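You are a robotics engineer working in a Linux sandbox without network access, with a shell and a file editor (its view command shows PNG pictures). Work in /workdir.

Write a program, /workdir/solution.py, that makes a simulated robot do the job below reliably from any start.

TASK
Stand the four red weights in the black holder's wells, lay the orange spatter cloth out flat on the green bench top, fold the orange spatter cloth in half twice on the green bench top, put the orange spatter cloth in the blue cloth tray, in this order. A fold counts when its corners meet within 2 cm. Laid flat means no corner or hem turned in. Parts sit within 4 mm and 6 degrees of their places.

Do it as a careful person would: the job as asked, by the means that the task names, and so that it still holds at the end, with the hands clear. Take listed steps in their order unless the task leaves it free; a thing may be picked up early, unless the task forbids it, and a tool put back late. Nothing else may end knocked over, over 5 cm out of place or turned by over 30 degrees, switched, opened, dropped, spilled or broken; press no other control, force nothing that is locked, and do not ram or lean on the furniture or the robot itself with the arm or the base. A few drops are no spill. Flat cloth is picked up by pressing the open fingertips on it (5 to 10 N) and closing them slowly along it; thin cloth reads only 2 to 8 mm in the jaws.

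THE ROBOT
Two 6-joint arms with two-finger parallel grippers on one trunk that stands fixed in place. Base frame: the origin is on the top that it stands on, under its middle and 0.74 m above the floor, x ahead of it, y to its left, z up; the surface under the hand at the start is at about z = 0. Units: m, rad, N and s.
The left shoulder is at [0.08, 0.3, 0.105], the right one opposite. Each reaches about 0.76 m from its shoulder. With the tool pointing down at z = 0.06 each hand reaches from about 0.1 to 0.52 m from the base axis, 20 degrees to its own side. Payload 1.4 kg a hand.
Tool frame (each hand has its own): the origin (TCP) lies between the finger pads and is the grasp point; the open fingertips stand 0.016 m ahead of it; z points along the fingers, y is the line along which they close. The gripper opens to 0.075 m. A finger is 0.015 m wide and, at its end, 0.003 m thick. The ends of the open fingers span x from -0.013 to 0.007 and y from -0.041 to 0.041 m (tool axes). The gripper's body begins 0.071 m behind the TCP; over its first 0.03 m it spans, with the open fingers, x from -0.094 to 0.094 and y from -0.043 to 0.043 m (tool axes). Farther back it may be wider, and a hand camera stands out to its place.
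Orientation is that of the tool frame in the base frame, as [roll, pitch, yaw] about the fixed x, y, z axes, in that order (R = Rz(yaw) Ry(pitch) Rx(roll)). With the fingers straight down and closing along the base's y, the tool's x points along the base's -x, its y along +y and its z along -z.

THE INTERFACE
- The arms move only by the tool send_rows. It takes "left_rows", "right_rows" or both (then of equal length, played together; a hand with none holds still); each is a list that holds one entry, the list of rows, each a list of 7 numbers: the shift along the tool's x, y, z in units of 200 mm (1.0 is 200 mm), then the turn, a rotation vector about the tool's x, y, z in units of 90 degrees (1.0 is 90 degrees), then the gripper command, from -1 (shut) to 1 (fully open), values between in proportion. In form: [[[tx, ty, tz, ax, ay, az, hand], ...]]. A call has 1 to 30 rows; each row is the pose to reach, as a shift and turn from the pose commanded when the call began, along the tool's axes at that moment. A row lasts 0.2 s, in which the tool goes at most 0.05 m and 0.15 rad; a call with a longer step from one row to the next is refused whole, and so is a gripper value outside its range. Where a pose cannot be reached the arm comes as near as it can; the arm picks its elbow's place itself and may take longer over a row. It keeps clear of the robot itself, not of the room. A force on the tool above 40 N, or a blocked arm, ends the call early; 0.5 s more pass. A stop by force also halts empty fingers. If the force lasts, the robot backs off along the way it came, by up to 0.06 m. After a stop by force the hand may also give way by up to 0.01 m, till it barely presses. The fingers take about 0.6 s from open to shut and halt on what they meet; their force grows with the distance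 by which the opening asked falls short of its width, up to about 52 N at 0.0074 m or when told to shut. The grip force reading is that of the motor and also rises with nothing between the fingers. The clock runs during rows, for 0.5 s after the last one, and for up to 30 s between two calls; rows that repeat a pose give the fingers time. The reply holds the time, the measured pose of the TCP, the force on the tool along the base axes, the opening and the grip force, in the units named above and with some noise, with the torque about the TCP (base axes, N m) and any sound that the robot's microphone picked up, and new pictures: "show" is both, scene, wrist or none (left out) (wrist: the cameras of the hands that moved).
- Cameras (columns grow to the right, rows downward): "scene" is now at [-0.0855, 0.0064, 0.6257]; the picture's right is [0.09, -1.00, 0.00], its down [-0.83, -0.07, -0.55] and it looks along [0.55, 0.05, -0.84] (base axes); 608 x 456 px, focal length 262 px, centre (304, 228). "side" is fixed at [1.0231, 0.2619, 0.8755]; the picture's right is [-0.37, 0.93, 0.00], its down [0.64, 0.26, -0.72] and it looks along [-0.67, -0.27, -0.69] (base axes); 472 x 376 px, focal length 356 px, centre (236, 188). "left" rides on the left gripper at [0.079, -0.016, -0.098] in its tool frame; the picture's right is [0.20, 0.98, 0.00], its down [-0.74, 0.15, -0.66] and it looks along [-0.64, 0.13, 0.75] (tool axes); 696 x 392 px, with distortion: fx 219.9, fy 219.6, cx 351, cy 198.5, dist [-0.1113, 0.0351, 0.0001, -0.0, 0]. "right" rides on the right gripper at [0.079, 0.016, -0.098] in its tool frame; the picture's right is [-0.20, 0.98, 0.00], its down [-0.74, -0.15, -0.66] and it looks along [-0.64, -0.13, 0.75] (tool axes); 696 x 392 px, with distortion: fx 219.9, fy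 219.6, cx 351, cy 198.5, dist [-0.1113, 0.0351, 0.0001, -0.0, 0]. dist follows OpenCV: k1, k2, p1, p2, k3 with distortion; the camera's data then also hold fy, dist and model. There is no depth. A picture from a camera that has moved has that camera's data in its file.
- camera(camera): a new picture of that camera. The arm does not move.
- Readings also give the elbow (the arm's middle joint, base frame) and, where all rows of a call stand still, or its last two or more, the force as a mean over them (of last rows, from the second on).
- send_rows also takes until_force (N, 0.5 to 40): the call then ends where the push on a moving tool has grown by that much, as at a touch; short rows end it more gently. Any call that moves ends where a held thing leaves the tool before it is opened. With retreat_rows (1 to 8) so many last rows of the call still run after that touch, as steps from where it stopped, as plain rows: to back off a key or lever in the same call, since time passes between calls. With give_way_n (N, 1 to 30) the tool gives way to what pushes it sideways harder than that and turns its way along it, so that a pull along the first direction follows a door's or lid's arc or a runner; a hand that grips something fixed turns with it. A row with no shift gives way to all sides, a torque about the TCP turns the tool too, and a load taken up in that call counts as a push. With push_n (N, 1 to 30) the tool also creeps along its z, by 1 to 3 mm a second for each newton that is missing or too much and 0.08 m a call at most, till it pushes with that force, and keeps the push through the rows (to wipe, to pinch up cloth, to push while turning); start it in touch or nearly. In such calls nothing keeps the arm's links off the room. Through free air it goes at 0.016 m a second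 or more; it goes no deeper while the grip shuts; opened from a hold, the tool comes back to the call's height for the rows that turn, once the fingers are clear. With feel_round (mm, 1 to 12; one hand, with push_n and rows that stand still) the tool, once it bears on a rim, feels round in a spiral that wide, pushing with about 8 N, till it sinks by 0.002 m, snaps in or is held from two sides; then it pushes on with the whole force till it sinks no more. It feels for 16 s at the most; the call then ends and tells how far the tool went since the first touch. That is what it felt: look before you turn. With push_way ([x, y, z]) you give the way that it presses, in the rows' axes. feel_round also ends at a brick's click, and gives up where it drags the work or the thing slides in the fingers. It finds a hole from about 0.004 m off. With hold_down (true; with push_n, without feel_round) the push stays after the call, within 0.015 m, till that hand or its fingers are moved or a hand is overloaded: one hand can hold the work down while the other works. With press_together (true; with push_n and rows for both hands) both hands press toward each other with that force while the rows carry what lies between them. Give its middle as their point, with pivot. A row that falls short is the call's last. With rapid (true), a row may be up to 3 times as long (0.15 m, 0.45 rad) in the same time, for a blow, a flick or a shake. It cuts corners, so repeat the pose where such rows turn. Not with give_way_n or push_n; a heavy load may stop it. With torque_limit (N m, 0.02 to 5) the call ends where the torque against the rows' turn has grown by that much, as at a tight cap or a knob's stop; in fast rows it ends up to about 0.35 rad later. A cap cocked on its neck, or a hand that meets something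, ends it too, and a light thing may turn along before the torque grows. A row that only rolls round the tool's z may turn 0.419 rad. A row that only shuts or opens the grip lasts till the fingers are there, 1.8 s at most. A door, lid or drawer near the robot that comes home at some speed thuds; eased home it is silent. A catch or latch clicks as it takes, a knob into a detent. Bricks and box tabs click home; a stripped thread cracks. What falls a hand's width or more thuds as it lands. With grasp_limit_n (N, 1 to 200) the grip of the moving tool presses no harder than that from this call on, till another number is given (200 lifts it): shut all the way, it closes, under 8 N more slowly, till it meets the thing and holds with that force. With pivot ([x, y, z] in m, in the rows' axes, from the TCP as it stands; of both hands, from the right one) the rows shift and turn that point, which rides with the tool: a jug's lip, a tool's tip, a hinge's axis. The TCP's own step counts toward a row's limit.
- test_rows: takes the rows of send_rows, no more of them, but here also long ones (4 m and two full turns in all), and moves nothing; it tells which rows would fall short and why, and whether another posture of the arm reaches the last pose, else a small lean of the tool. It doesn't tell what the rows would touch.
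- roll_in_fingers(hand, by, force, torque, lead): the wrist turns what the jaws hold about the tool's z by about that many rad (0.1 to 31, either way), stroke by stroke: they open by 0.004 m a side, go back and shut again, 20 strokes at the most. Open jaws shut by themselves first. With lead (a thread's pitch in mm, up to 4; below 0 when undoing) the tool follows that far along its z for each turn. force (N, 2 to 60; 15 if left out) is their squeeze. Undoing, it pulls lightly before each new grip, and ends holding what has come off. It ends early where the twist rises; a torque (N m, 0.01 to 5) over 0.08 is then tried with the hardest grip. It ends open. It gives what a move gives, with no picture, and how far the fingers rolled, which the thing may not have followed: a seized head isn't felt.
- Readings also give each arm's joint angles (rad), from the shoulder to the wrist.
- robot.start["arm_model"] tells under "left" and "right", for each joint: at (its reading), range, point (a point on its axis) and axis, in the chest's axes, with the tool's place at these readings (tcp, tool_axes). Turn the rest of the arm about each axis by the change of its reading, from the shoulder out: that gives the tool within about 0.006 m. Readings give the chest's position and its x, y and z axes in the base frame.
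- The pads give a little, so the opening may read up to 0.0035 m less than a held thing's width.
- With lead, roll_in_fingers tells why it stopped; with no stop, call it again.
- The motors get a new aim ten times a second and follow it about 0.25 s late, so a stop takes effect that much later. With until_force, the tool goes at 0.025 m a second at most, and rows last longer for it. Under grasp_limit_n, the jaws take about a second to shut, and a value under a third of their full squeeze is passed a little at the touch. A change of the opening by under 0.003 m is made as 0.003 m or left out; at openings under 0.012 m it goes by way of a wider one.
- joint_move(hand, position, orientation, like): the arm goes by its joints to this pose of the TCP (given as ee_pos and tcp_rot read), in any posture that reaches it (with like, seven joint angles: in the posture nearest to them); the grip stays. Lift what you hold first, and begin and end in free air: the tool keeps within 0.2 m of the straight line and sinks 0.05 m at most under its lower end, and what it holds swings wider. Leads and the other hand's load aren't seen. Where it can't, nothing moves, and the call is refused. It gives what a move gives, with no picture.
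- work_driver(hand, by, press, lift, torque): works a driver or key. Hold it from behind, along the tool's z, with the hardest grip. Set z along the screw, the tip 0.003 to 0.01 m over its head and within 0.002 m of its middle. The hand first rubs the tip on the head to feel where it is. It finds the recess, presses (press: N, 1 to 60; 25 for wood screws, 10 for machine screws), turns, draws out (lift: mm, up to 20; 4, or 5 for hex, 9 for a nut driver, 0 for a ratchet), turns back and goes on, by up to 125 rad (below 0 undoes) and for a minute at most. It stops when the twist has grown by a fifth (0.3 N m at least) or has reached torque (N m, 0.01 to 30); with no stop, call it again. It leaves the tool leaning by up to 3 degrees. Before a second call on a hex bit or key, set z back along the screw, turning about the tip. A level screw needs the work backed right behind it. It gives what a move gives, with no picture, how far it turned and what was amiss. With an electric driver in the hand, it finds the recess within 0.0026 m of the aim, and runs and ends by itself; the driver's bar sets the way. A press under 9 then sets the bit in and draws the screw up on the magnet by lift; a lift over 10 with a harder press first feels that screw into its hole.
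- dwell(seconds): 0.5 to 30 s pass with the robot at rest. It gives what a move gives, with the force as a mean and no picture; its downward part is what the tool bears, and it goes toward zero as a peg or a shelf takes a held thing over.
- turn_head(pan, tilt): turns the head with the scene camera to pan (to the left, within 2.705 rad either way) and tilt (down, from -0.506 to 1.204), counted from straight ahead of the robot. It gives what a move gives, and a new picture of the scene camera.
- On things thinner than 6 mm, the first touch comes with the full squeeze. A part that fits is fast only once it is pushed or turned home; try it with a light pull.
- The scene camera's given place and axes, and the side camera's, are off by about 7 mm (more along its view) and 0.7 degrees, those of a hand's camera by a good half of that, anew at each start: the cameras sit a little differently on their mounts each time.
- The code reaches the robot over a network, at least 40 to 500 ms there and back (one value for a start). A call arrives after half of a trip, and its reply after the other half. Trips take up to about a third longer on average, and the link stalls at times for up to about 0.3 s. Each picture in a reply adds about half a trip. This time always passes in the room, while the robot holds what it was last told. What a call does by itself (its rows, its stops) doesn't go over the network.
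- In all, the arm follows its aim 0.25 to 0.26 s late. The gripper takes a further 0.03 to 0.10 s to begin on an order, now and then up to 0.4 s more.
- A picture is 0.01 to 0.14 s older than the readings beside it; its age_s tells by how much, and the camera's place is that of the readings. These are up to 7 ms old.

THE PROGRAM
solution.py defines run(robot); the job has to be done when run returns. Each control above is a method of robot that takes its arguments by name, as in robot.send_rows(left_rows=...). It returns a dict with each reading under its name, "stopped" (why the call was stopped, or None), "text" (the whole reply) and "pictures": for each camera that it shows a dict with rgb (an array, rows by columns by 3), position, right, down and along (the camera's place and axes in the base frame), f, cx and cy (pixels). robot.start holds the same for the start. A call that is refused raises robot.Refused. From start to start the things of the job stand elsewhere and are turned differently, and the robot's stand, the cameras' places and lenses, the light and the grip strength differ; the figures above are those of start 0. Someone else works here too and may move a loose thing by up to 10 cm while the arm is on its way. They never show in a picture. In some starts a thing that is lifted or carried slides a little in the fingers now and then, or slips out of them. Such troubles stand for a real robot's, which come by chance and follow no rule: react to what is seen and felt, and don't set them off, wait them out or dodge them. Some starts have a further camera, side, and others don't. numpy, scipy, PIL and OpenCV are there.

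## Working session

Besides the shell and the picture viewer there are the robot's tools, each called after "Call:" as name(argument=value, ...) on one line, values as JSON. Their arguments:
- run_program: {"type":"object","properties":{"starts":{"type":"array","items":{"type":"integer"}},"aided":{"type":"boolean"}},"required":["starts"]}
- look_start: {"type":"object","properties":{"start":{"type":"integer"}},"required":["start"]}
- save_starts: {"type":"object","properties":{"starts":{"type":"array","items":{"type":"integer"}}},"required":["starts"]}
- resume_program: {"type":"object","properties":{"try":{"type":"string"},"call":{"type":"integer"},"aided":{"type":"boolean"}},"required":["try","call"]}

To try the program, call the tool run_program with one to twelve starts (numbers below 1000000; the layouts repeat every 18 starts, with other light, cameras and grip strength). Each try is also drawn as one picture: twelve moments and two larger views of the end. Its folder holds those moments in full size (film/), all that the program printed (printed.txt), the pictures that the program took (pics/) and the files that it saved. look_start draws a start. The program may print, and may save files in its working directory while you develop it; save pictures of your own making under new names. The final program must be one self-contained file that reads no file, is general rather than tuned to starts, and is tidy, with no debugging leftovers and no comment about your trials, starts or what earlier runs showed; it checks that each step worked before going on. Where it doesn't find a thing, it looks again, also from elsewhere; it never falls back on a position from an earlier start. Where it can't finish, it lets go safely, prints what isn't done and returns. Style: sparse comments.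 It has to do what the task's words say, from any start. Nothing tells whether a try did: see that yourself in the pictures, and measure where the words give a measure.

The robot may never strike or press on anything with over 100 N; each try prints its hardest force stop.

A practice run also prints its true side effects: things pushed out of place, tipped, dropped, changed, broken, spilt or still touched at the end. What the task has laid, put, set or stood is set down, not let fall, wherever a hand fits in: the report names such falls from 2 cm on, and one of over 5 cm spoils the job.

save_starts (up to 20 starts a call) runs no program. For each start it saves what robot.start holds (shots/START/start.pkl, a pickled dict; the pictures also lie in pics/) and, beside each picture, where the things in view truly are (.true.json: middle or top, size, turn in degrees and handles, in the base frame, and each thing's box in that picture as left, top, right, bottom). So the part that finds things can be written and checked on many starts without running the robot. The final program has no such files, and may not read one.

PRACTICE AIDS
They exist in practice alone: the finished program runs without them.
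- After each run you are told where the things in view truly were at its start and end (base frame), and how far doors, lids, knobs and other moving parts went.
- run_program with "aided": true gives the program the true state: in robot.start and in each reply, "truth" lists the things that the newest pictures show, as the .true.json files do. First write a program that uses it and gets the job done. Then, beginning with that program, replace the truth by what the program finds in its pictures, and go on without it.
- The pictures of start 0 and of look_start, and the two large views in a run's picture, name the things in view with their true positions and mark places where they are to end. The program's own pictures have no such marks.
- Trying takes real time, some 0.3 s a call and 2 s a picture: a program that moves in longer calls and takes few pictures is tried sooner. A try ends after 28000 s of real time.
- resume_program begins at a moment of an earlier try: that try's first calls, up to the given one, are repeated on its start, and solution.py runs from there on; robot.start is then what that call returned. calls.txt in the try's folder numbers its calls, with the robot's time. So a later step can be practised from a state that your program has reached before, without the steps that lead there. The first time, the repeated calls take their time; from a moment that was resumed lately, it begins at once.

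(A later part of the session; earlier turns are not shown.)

View /workdir/view/a.png

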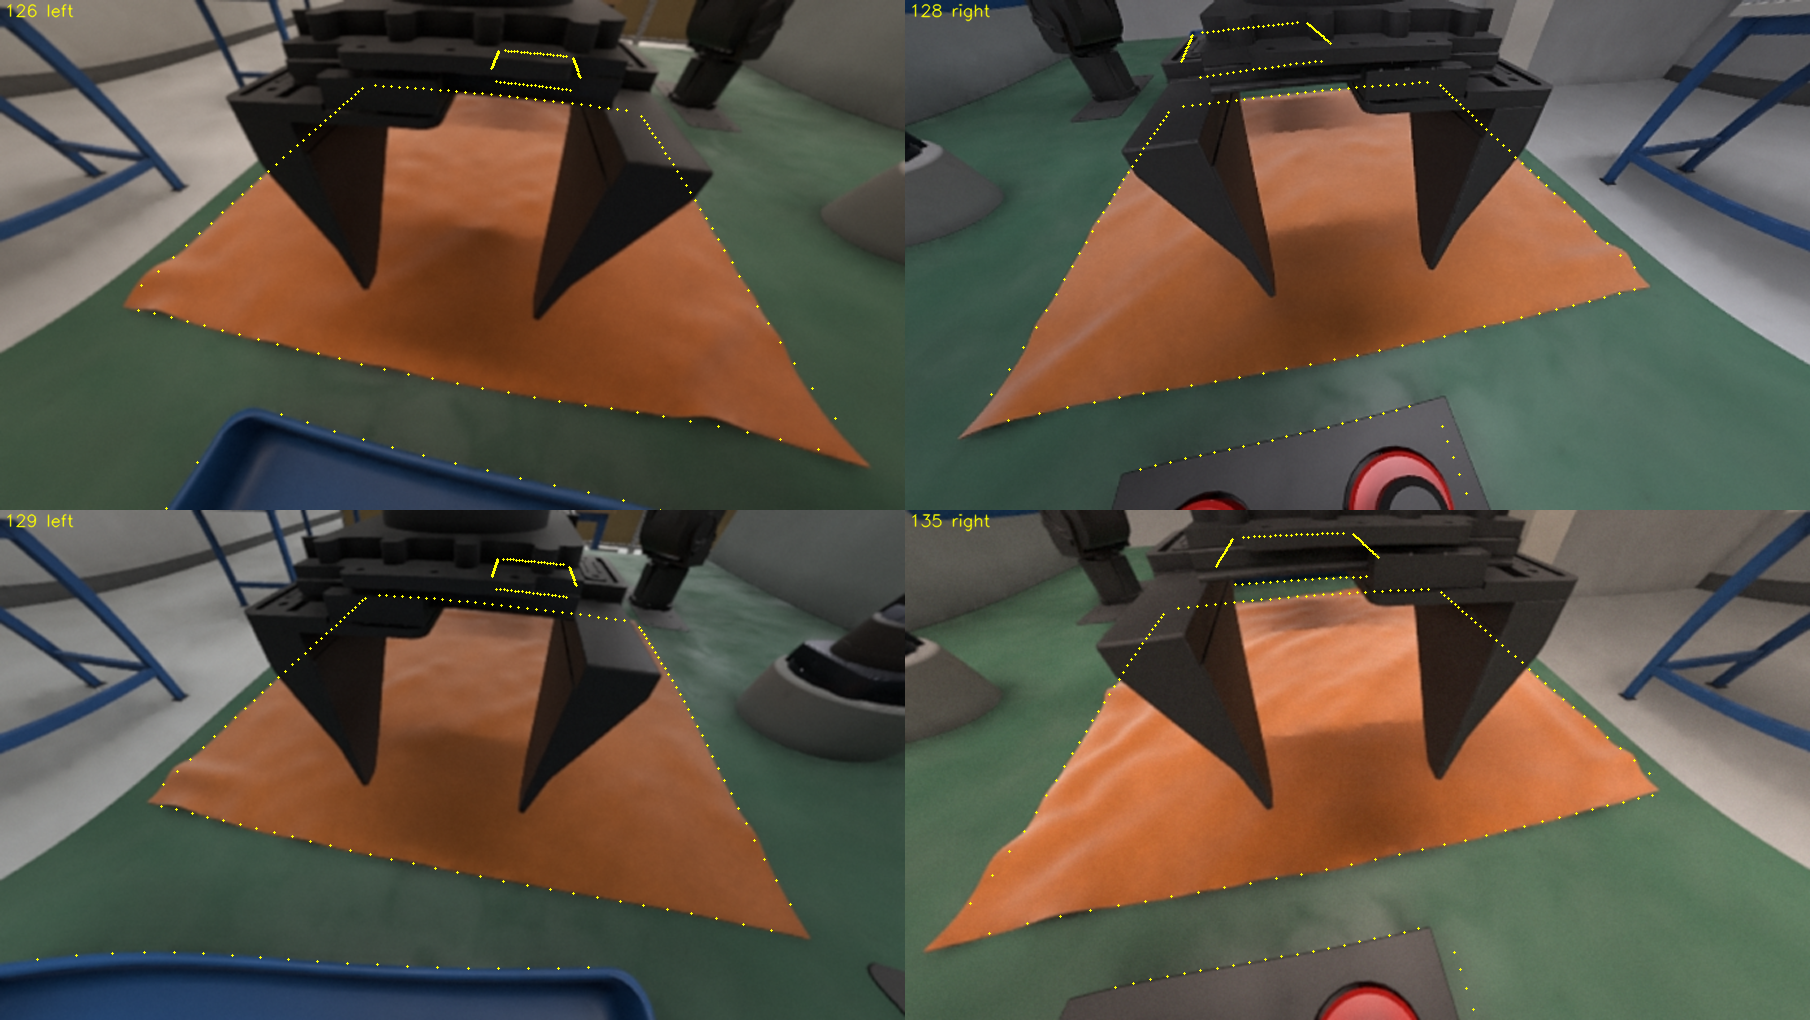

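```bash
cd /workdir; wc -l src/*; cat src/1_core.py
```

```text
  356 src/1_core.py
  256 src/2_vision.py
   75 src/2_vision_cloth.py
  160 src/3_setup.py
  280 src/4_weights.py
  173 src/5_hands.py
  426 src/6_cloth.py
   22 src/7_main.py
 1748 total
"""Stands the weights in the holder, then spreads the cloth, folds it twice and lays it in the tray."""
import itertools
from collections import namedtuple
from contextlib import suppress

import cv2
import numpy as np
from scipy.ndimage import map_coordinates
from scipy.optimize import least_squares
from scipy.spatial.transform import Rotation

UP = np.array([0., 0., 1.])
TIP = .016
OPEN = .075


class Unfinished(Exception):
    pass


class Stopped(Exception):
    pass


# ---------------------------------------------------------------- geometry

def turn(vector):
    return cv2.Rodrigues(np.asarray(vector, float))[0]


def turn_of(R):
    return Rotation.from_matrix(R).as_rotvec()


def norm(v):
    return np.linalg.norm(v, axis=-1)


def unit(v):
    return v / np.maximum(norm(v), 1e-12)[..., None]


def bearing(v):
    return np.arctan2(v[1], v[0])


def towards(angle):
    return np.array([np.cos(angle), np.sin(angle)])


def across(v):
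    return np.stack([-v[..., 1], v[..., 0]], -1)


def wrap(angle):
    return (angle + np.pi) % (2 * np.pi) - np.pi


def nearest_side(yaw, angle):
    """Of the four bearings of a square's sides, the one nearest to an angle."""
    return angle + wrap(4 * (yaw - angle)) / 4


def at(xy, z):
    return np.array([xy[0], xy[1], z])


def tool(heading, lean=0., roll=0.):
    """Fingers down, leaning towards the heading and closing across it, then rolled about themselves."""
    return turn(UP * heading) @ turn([0, -lean, 0]) @ np.diag([-1., 1., -1.]) @ turn(-UP * roll)


def square(centre, yaw, size):
    """Corners of a rectangle, anticlockwise from the near right one."""
    return centre[:2] + np.array([[-1, -1], [1, -1], [1, 1], [-1, 1]]) * np.divide(size, 2) @ turn(UP * yaw)[:2, :2].T


def outside(pose, size, points):
    """How far points lie outside a square."""
    return np.abs((points - pose[:2]) @ turn(UP * pose[2])[:2, :2]).max(-1) - size / 2


def gap_to_path(points, a, b):
    share = np.clip((points - a) @ (b - a) / max((b - a) @ (b - a), 1e-9), 0, 1)
    return norm(points - a - share[:, None] * (b - a)).min(initial=1.)


# ---------------------------------------------------------------- arms

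Step = namedtuple('Step', 'p R jaw press rows pace', defaults=(None, None, None, None, 1, .04))


class Arm:
    """Kinematics of one arm, with the calibrated difference between its readings and the truth."""
    JOINTS = [0, 1, 3, 4, 5, 6]
    STIFFNESS = np.array([80., 80., 80., 20., 10., 10.])
    SAG = np.array([0., -.002, .002, -.002, 0., 0.])
    LAG, LAG_PER_REACH = np.array([.005, .004, .015, .017, .009, .01]), np.array([0., .04, 0., 0., 0., 0.])

    def __init__(self, name, start):
        model, chest = start['arm_model'][name], np.array(start['chest position'])
        self.name, self.side = name, 1 if name == 'left' else -1
        self.home = np.array(model['at'])[self.JOINTS]
        self.low, self.high = np.array(model['range'])[self.JOINTS].T
        self.low[2] = .42
        self.points = np.array(model['point'])[self.JOINTS] + chest
        self.axes = unit(np.array(model['axis'])[self.JOINTS])
        self.tcp = np.array(model['tcp']) + chest
        self.tcp_axes = Rotation.from_matrix(np.array(model['tool_axes']).T).as_matrix()
        self.base = self.points[0, :2]
        self.home_jacobian = self.chain(self.posture(at(self.base + [.34, 0], .1)))[2][:3]
        self.error = np.zeros(9)
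        self.way = np.zeros(6)
        self.jaw, self.press = OPEN, 0.
        self.obstacles = []
        self.read(start)
        self.rebase()
        camera = start['pictures'][name]
        p, R = self.reading
        self.lens_turn = Rotation.from_matrix(np.array([camera[k] for k in ('right', 'down', 'along')]) @ R).as_matrix()
        self.lens_place = R.T @ (camera['position'] - p)

    def posture(self, p):
        return np.array([bearing(p[:2] - self.base) * self.axes[0, 2], .4, 1.45, 1.2, 1.57, 0.])

    def links(self, q):
        R, t, points, axes = np.eye(3), np.zeros(3), [], []
        for axis, point, angle in zip(self.axes, self.points, q - self.home):
            points.append(R @ point + t)
            axes.append(R @ axis)
            Q = turn(axis * angle)
            t, R = t + R @ (point - Q @ point), R @ Q
        return np.array(points), np.array(axes), R @ self.tcp + t, R @ self.tcp_axes

    def chain(self, q):
        points, axes, p, R = self.links(q)
        return p, R, np.vstack([np.cross(axes, p - points).T, axes.T])

    def true(self, q, error=None):
        error = self.error if error is None else error
        p, R, J = self.chain(q + error[:6])
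        return p + error[6:9] - self.home_jacobian @ error[:6], R, J

    def solve(self, p, R, q=None, margin=.07, model=None):
        """Joint readings that put the tool at a pose, or as near as they can, and the miss."""
        q = self.posture(p) if q is None else q
        low, high = self.low + margin, self.high - margin
        for _ in range(25):
            now, axes, J = (model or self.true)(q)
            miss = np.r_[p - now, .1 * turn_of(R @ axes.T)]
            if norm(miss) < 5e-5:
                break
            J[3:] *= .1
            for _ in range(3):
                change = J.T @ np.linalg.solve(J @ J.T + 2e-5 * np.eye(6), miss)
                blocked = ((q <= low) & (change < 0)) | ((q >= high) & (change > 0))
                if not blocked.any():
                    break
                J[:, blocked] = 0
            q = np.clip(q + change / max(1., 2 * np.abs(change).max()), low, high)
            if norm(change) < 1e-4:
                break
        return q, norm(miss)

    def has_room(self, p, R):
        """Whether the wrist and the camera keep off the head's pole, the arm's base and the things on the bench."""
        lens, wrist = p + R @ self.lens_place, p - .1 * R[:, 2]
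        if min(norm(lens[:2]), norm((p - .185 * R[:, 2])[:2])) < .085:
            return False
        if any(lens[2] < height + .03 and outside(pose, size, lens[:2]) < .02 for pose, size, height in self.obstacles):
            return False
        return p[2] > .2 or norm(lens[:2] - self.base) > .1 and norm(wrist[:2] - self.base) > .115

    def reaches(self, p, R):
        return self.has_room(p, R) and self.solve(p, R)[1] < 5e-4

    def heading(self, p):
        return bearing(p[:2] - self.base)

    def read(self, reply):
        self.reading = (np.array(reply[self.name + '_ee_pos']),
                        Rotation.from_euler('xyz', reply[self.name + '_tcp_rot']).as_matrix())
        angles = np.array(reply[self.name + '_joint angles'])[self.JOINTS]
        self.q = self.solve(*self.reading, angles, -.1, self.chain)[0]
        self.width = reply[self.name + '_width']
        self.force = np.array(reply.get(self.name + '_mean force', reply[self.name + '_contact_force']))

    def rebase(self):
        """After a stop the commanded pose is only roughly known, until the arm is anchored again."""
        self.aim, self.goal_q, self.press, self.adrift = self.reading, self.q, 0., True

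    @property
    def pose(self):
        return self.true(self.q)[:2]

    @property
    def goal(self):
        return self.true(self.goal_q)[:2]

    def command(self, p, R, press):
        """The pose to ask for, so that the soft joints come to rest at p, R and press down."""
        q = self.solve(p, R, self.goal_q, .03)[0]
        self.way = np.clip(self.way + (q - self.goal_q) / .003, -1, 1)
        self.goal_q, self.press = q, press
        bend = -press * self.chain(q)[2][2] / self.STIFFNESS
        lag = self.LAG + self.LAG_PER_REACH * norm(p[:2] - self.base)
        return self.chain(np.clip(q + self.SAG + lag * self.way + bend, self.low, self.high))[:2]


class Rig:
    """Both arms and the cameras; moves are given in true base coordinates."""

    def __init__(self, robot):
        self.robot = robot
        self.left, self.right = self.arms = [Arm(name, robot.start) for name in ('left', 'right')]
        self.scene_error = np.zeros(6)
        self.views = {}

    def call(self, name, **arguments):
        try:
            reply = getattr(self.robot, name)(**arguments)
        except self.robot.Refused as refusal:
            raise Stopped(str(refusal))
        for arm in self.arms:
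            if arm.name + '_ee_pos' in reply:
                arm.read(reply)
        self.views = {arm: View(reply['pictures'][arm.name], arm) for arm in self.arms
                      if arm.name in reply.get('pictures', {})}
        return reply

    def look(self, arm=None):
        picture = self.call('camera', camera=arm.name if arm else 'scene')['pictures']
        return self.views[arm] if arm else View(picture['scene']).corrected(self.scene_error)

    def anchor(self, arm, p, R):
        """A move by the joints, after which the commanded pose is known again."""
        q = arm.solve(p, R)[0]
        aim = arm.chain(q)[:2]
        self.call('joint_move', hand=arm.name, position=aim[0].tolist(),
                  orientation=Rotation.from_matrix(aim[1]).as_euler('xyz').tolist(),
                  like=np.insert(q, 2, 0.).tolist())
        arm.aim, arm.goal_q, arm.press, arm.adrift = aim, q, 0., False

    def move(self, plans, look=False, rest=1, rapid=False):
        """Plays one list of steps for each arm, together."""
        tracks = {arm: [] for arm in plans}
        for steps in zip(*plans.values()):
            legs, count = [], 1
            for arm, step in zip(plans, steps):
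                p, R = arm.goal
                shift = np.zeros(3) if step.p is None else step.p - p
                twist = np.zeros(3) if step.R is None else turn_of(step.R @ R.T)
                legs.append((arm, step, p, R, shift, twist, arm.jaw, arm.press))
                count = max(count, step.rows, int(np.ceil(max(norm(shift) / step.pace, norm(twist) / (.36 if rapid else .12)))))
            for arm, step, p, R, shift, twist, jaw, press in legs:
                arm.jaw = jaw if step.jaw is None else step.jaw
                end = press if step.press is None else step.press
                for share in np.arange(1, count + 1) / count:
                    pose = arm.command(p + share * shift, turn(share * twist) @ R, press + share * (end - press))
                    tracks[arm].append((*pose, jaw + share * (arm.jaw - jaw) if step.rows > 1 else arm.jaw))
        self.play(tracks, look, rest, rapid)

    def go(self, arm, *steps, **options):
        self.move({arm: steps}, **options)
        return self.views.get(arm)

    def play(self, tracks, look, rest, rapid):
        rows, last = [], [arm.aim for arm in tracks]
        for row in zip(*tracks.values()):
            twists = [turn_of(new[1] @ old[1].T) for old, new in zip(last, row)]
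            parts = int(max(max(norm(new[0] - old[0]) / .049, norm(twist) / .148)
                            for old, new, twist in zip(last, row, twists)) / (3 if rapid else 1)) + 1
            rows += [[(old[0] + share * (new[0] - old[0]), turn(share * twist) @ old[1], new[2])
                      for old, new, twist in zip(last, row, twists)] for share in np.arange(1, parts + 1) / parts]
            last = row
        rows += rows[-1:] * rest
        while rows:
            count = 1
            while count < min(30, len(rows)) and all(
                    norm(turn_of(arm.aim[1].T @ row[1])) < 2.9 for arm, row in zip(tracks, rows[count])):
                count += 1
            batch, rows, arguments = rows[:count], rows[count:], {'rapid': True} if rapid else {}
            for i, arm in enumerate(tracks):
                p, R = arm.aim
                arguments[arm.name + '_rows'] = [[
                    [*(R.T @ (row[i][0] - p) / .2).tolist(), *(turn_of(R.T @ row[i][1]) / (np.pi / 2)).tolist(),
                     float(np.clip(2 * row[i][2] / OPEN - 1, -1, 1))] for row in batch]]
            self.send(tracks, show='wrist' if look and not rows else 'none', **arguments)
            for i, arm in enumerate(tracks):
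                arm.aim = batch[-1][i][:2]

    def send(self, arms, **arguments):
        try:
            reply = self.call('send_rows', **arguments)
            reason = reply['stopped'] or next((key for key in reply if 'out of reach' in key), None)
            if reason:
                raise Stopped(reason)
        except Stopped:
            for arm in arms:
                arm.rebase()
            raise

    def grip(self, arms, jaws, force):
        """Works the fingers alone; a new force makes shut fingers squeeze afresh."""
        rows = [[[0.] * 6 + [2 * jaw / OPEN - 1] for jaw in jaws]]
        for arm in arms:
            arm.jaw = jaws[-1]
        self.send(arms, show='none', grasp_limit_n=force, **{arm.name + '_rows': rows for arm in arms})

    def other(self, arm):
        return self.right if arm is self.left else self.left

    def route(self, arm, p, R, height=.13):
        """Steps that rise, swing round the arm's base at a safe height and come down to a pose."""
        now, axes = arm.goal
        steps = []
        for share in (0, .25, .5, .75, 1):
            heading = arm.heading(now) + share * wrap(arm.heading(p) - arm.heading(now))
            reach = norm(now[:2] - arm.base) * (1 - share) + norm(p[:2] - arm.base) * share
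            point = at(arm.base + reach * towards(heading), max(height, now[2] + share * (p[2] - now[2])))
            ends = [turn(UP * (heading - arm.heading(x))) @ Q for x, Q in ((now, axes), (p, R))]
            rolls = [arm.solve(x, Q)[0][5] for x, Q in ((now, axes), (p, R))]
            spin = -arm.axes[5] @ arm.tcp_axes[:, 2] * (rolls[0] - rolls[1])
            twist = turn_of(ends[1] @ turn(-UP * spin) @ ends[0].T)
            Q = turn(share * twist) @ ends[0] @ turn(UP * spin * share)
            for lean in np.arange(0, .8, .1):
                leant = turn(lean * at(-across(towards(heading)), 0)) @ Q
                if arm.reaches(point, leant):
                    Q = leant
                    break
            steps.append(Step(point, Q, press=0.))
        return steps + [Step(p, R)]

    def park(self, *arms, heading=1.45):
        """Takes the hands out to the sides, clear of the bench and of the scene camera's view."""
        poses = {arm: (at(arm.base + .28 * towards(heading * arm.side), .14), tool(heading * arm.side, .2)) for arm in arms}
        for group in [arms] + [[arm] for arm in arms] * 2:
            group = [arm for arm in group if norm(arm.goal[0] - poses[arm][0]) > .01]
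            try:
                self.move({arm: self.route(arm, *poses[arm]) for arm in group}, rest=0)
            except Stopped:
                self.rise(*group, let_go=False)
        for arm in arms * 2:
            if arm.adrift:
                with suppress(Stopped):
                    self.anchor(arm, *poses[arm])
        if any(arm.adrift for arm in arms):
            raise Stopped('an arm cannot get clear')

    def rise(self, *arms, let_go=True):
        """Gets up off the bench after a mishap, slantwise if straight up is barred."""
        for x, y in (0, 0), (.05, 0), (0, .05), (-.05, 0):
            with suppress(Stopped):
                return self.move({arm: [Step(jaw=max(arm.jaw, .045) if let_go else None, press=0., rows=4),
                                        Step(at(arm.goal[0] + [x, y * arm.side, 0], max(arm.goal[0][2], .1)), pace=.025)]
                                  for arm in arms})
```

```bash
cd /workdir; cat src/5_hands.py
```

```text
# ---------------------------------------------------------------- handling cloth

class Hands:
    """Pinching, carrying and letting go of cloth."""

    def __init__(self, rig):
        self.rig = rig
        self.roll, self.lean = {}, {}
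        self.twist = {}  # a held corner: from the way in which the cloth leaves the fingers to the hand's heading
        self.facing = {}  # a held fold: 1 if the cloth lies ahead of the hand, else -1

    @staticmethod
    def holds(arm):
        return arm.jaw == 0 and arm.width > .0002

    @staticmethod
    def toe(R):
        """The lowest point of the fingers' ends, from the TCP."""
        return R @ [.001 - .006 * np.clip(R[2, 0] / .08, -1, 1), 0., TIP]

    def touching(self, point, R, height=0.):
        return at(point, height) - self.toe(R)

    def can_touch(self, arm, point, R):
        clear = min(norm(point), norm(point - arm.base)) > .155 and norm(point - self.rig.other(arm).base) > .19
        return clear and all(arm.reaches(self.touching(point, R, height), R) for height in (0., .04))

    def stance(self, arm, point, wanted, slack):
        """Cost and axes of a hand of about this heading, with both fingertips on the bench and some reach to spare."""
        options = []
        for heading in wanted + np.arange(-slack, slack + .01, .15):
            outward = np.cos(heading - arm.heading(point))
            if outward > -.4:
                options += [(abs(heading - wanted) + .6 * abs(lean) + .1 * (1 - outward) + .5 * (not spare), spare, heading,
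                             lean * np.sign(outward)) for lean in np.arange(-.4, .75, .1) for spare in (0., .025)]
        for cost, spare, heading, lean in sorted(options):
            R = tool(heading, lean)
            if self.can_touch(arm, point + spare * unit(point - arm.base), R) and self.can_touch(arm, point, R):
                return cost, R
        return np.inf, None

    def upright(self, arm, point, heading):
        """The least leaning axes with which the fingertips touch a point."""
        for lean in sorted(np.arange(-.6, .75, .1), key=abs):
            if self.can_touch(arm, point, tool(heading, lean)):
                return tool(heading, lean)
        raise Stopped('out of reach')

    @staticmethod
    def nearest_axes(arm, p, roll):
        """The tool's axes at p with the least lean and about this roll."""
        leans = np.arange(-.6, 1.9, .07)
        leans = leans[np.argsort(np.abs(leans - max(0., 3 * p[2] - .35) - .01))]
        for wanted in (roll, np.copysign(1.1, roll)):
            for lean in leans:
                R = tool(arm.heading(p), lean, wanted)
                if arm.reaches(p, R):
                    return R
        return tool(arm.heading(p), np.clip(3 * p[2] + .5, 0, 1.4), np.clip(roll, -1.4, 1.4))

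    def hover(self, grips, height=.05):
        """Brings the open hands over their grips, each a point and the tool's axes; gives their pictures."""
        self.rig.move({arm: self.rig.route(arm, self.touching(point, R, height), R)[:-1]
                       + [Step(self.touching(point, R, height), R, OPEN)] for arm, (point, R) in grips.items()}, look=True)
        return self.rig.views

    def come_in(self, arm, point, R, height):
        """Brings one open hand over a point from its own side; gives its picture."""
        above = self.touching(point, R, height)
        return self.rig.go(arm, *self.rig.route(arm, above + [0, .1 * arm.side, .01], R), Step(above, jaw=OPEN), look=True)

    def press_on(self, grips, jaw, press, tries):
        """Sets the fingertips down, and again where the joints' friction has left them off their aim."""
        aims, waiting = dict(grips), list(grips)
        for attempt in range(tries):
            self.rig.move({arm: [Step(jaw=jaw), Step(self.touching(*aims[arm], .014), aims[arm][1], press=0., pace=.012),
                                 Step(self.touching(*aims[arm]), pace=.007), Step(press=2.)] for arm in waiting})
            for arm in list(waiting):
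                p, R = arm.pose
                miss = grips[arm][0] - (p + self.toe(R))[:2]
                if abs(miss @ R[:2, 1]) < .0045 / tries and norm(miss) < .012 / tries or attempt == tries - 1:
                    waiting.remove(arm)
                else:
                    aims[arm] = aims[arm][0] + miss, aims[arm][1]
            if not waiting:
                break
        self.rig.move({arm: [Step(press=press, rows=2)] for arm in grips})
        return aims

    def pinch(self, grips, jaw=.042, press=10., tries=2, least=.0003):
        """Gathers a ridge of cloth between the pressed fingertips; too thin a ridge is smoothed out again."""
        rig = self.rig
        aims = self.press_on(grips, jaw, press, tries)
        for force in (40., 45.):
            try:
                rig.grip(grips, [0., 0.], force)
            except Stopped:
                rig.move({arm: [Step(self.touching(*aim), aim[1], 0., press), Step(rows=3)] for arm, aim in aims.items()})
        if min(arm.width for arm in grips) < least:
            rig.grip(grips, [jaw / 2, jaw], 200.)
        rig.move({arm: [Step(press=0.), Step(self.touching(*aim, .025), pace=.012)] for arm, aim in aims.items()}, rest=0)
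        for arm, (point, R) in grips.items():
            self.roll[arm] = wrap(bearing(-R[:, 0]) - arm.heading(point))
        self.confirm(grips)

    def confirm(self, arms):
        if not all(self.holds(arm) for arm in arms):
            raise Stopped('the cloth is not in the fingers')

    def carry(self, *legs, pace=.035, rest=0, rapid=False):
        """Each leg gives each arm a place, and the bearing in which the cloth leaves its fingers there, or None."""
        plans = {arm: [] for arm in legs[0]}
        for goals in legs:
            starts = {arm: (steps[-1].p if steps else arm.goal[0], self.roll[arm]) for arm, steps in plans.items()}
            shares = np.linspace(0, 1, 2 + int(max(norm(goals[arm][0] - starts[arm][0]) for arm in goals) / .07))[1:]
            for arm, (goal, body) in goals.items():
                start, roll = starts[arm]
                if body is not None:
                    self.roll[arm] = np.clip(wrap(body + self.twist[arm] - arm.heading(goal)), -1.6, 1.6)
                path = [(start + share * (goal - start), roll + share * (self.roll[arm] - roll)) for share in shares]
                plans[arm] += [Step(p, self.nearest_axes(arm, p, roll), press=0., pace=pace) for p, roll in path]
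        self.rig.move(plans, rest=rest, rapid=rapid)
        self.confirm(plans)

    def carry_both(self, path, y, span, behind=0., **options):
        """Takes two corners abreast along a path of x and z."""
        self.carry(*({arm: (np.array([x, y + arm.side * span / 2, z]), -arm.side * (np.pi / 2 + behind))
                      for arm in self.rig.arms} for x, z in path), **options)

    def stretch(self, x, y, z):
        """Draws the hands apart until the cloth holds them back; gives their distance."""
        left, right = self.rig.arms
        span = np.clip(norm(left.pose[0] - right.pose[0]) - .03, .2, .48)
        self.carry_both([(x, z)], y, span)
        while span < .58:
            span += .03
            self.carry_both([(x, z)], y, span, pace=.012, rest=1)
            if span - norm(left.pose[0] - right.pose[0]) > .017:
                break
        return norm(left.pose[0] - right.pose[0])

    def abreast(self, centre, yaw, span, tilt, pace=.03):
        """Steps for two hands that hold a fold across the yaw, with their fingers tilted towards it."""
        steps, line = {}, -across(towards(yaw))
        changes = sorted(itertools.product(np.arange(-.8, .85, .1), np.arange(-.5, .55, .1)),
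                         key=lambda change: abs(change[0]) + 1.5 * abs(change[1]))
        for arm in self.rig.arms:
            p, facing = np.array(centre) - at(arm.side * span / 2 * line, 0), self.facing[arm]
            options = [turn(at(line, 0) * (tilt + more)) @ tool(bearing(line * arm.side * facing), (self.lean[arm] + lean) * facing)
                       for more, lean in changes]
            steps[arm] = Step(p, next((R for R in options if arm.reaches(p, R)), options[0]), press=0., pace=pace)
        return steps

    def together(self, *steps, rest=0):
        self.rig.move({arm: [step[arm] for step in steps] for arm in self.rig.arms}, rest=rest)
        self.confirm(self.rig.arms)

    def let_go(self, *arms):
        self.rig.move({arm: [Step(jaw=.055, rows=4), Step(arm.goal[0] + .04 * UP - .04 * arm.goal[1][:, 2])] for arm in arms},
                      rest=0)

    def slide(self, strokes, jaw=0.):
        """strokes: for each arm, the points and headings through which its fingertips drag the cloth along the bench."""
        plans = {}
        for arm, stroke in strokes.items():
            poses = [(point, self.upright(arm, point, heading)) for point, heading in stroke]
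            plans[arm] = self.rig.route(arm, self.touching(*poses[0], .04), poses[0][1]) + [
                Step(jaw=jaw, rows=2), Step(self.touching(*poses[0]), pace=.01), Step(press=5., rows=2),
                *(Step(self.touching(*pose), pose[1], pace=.012) for pose in poses[1:]),
                Step(rows=2), Step(press=0.), Step(self.touching(*poses[-1], .04), pace=.02), Step(jaw=max(jaw, .02))]
        self.rig.move(plans, rest=0)
```

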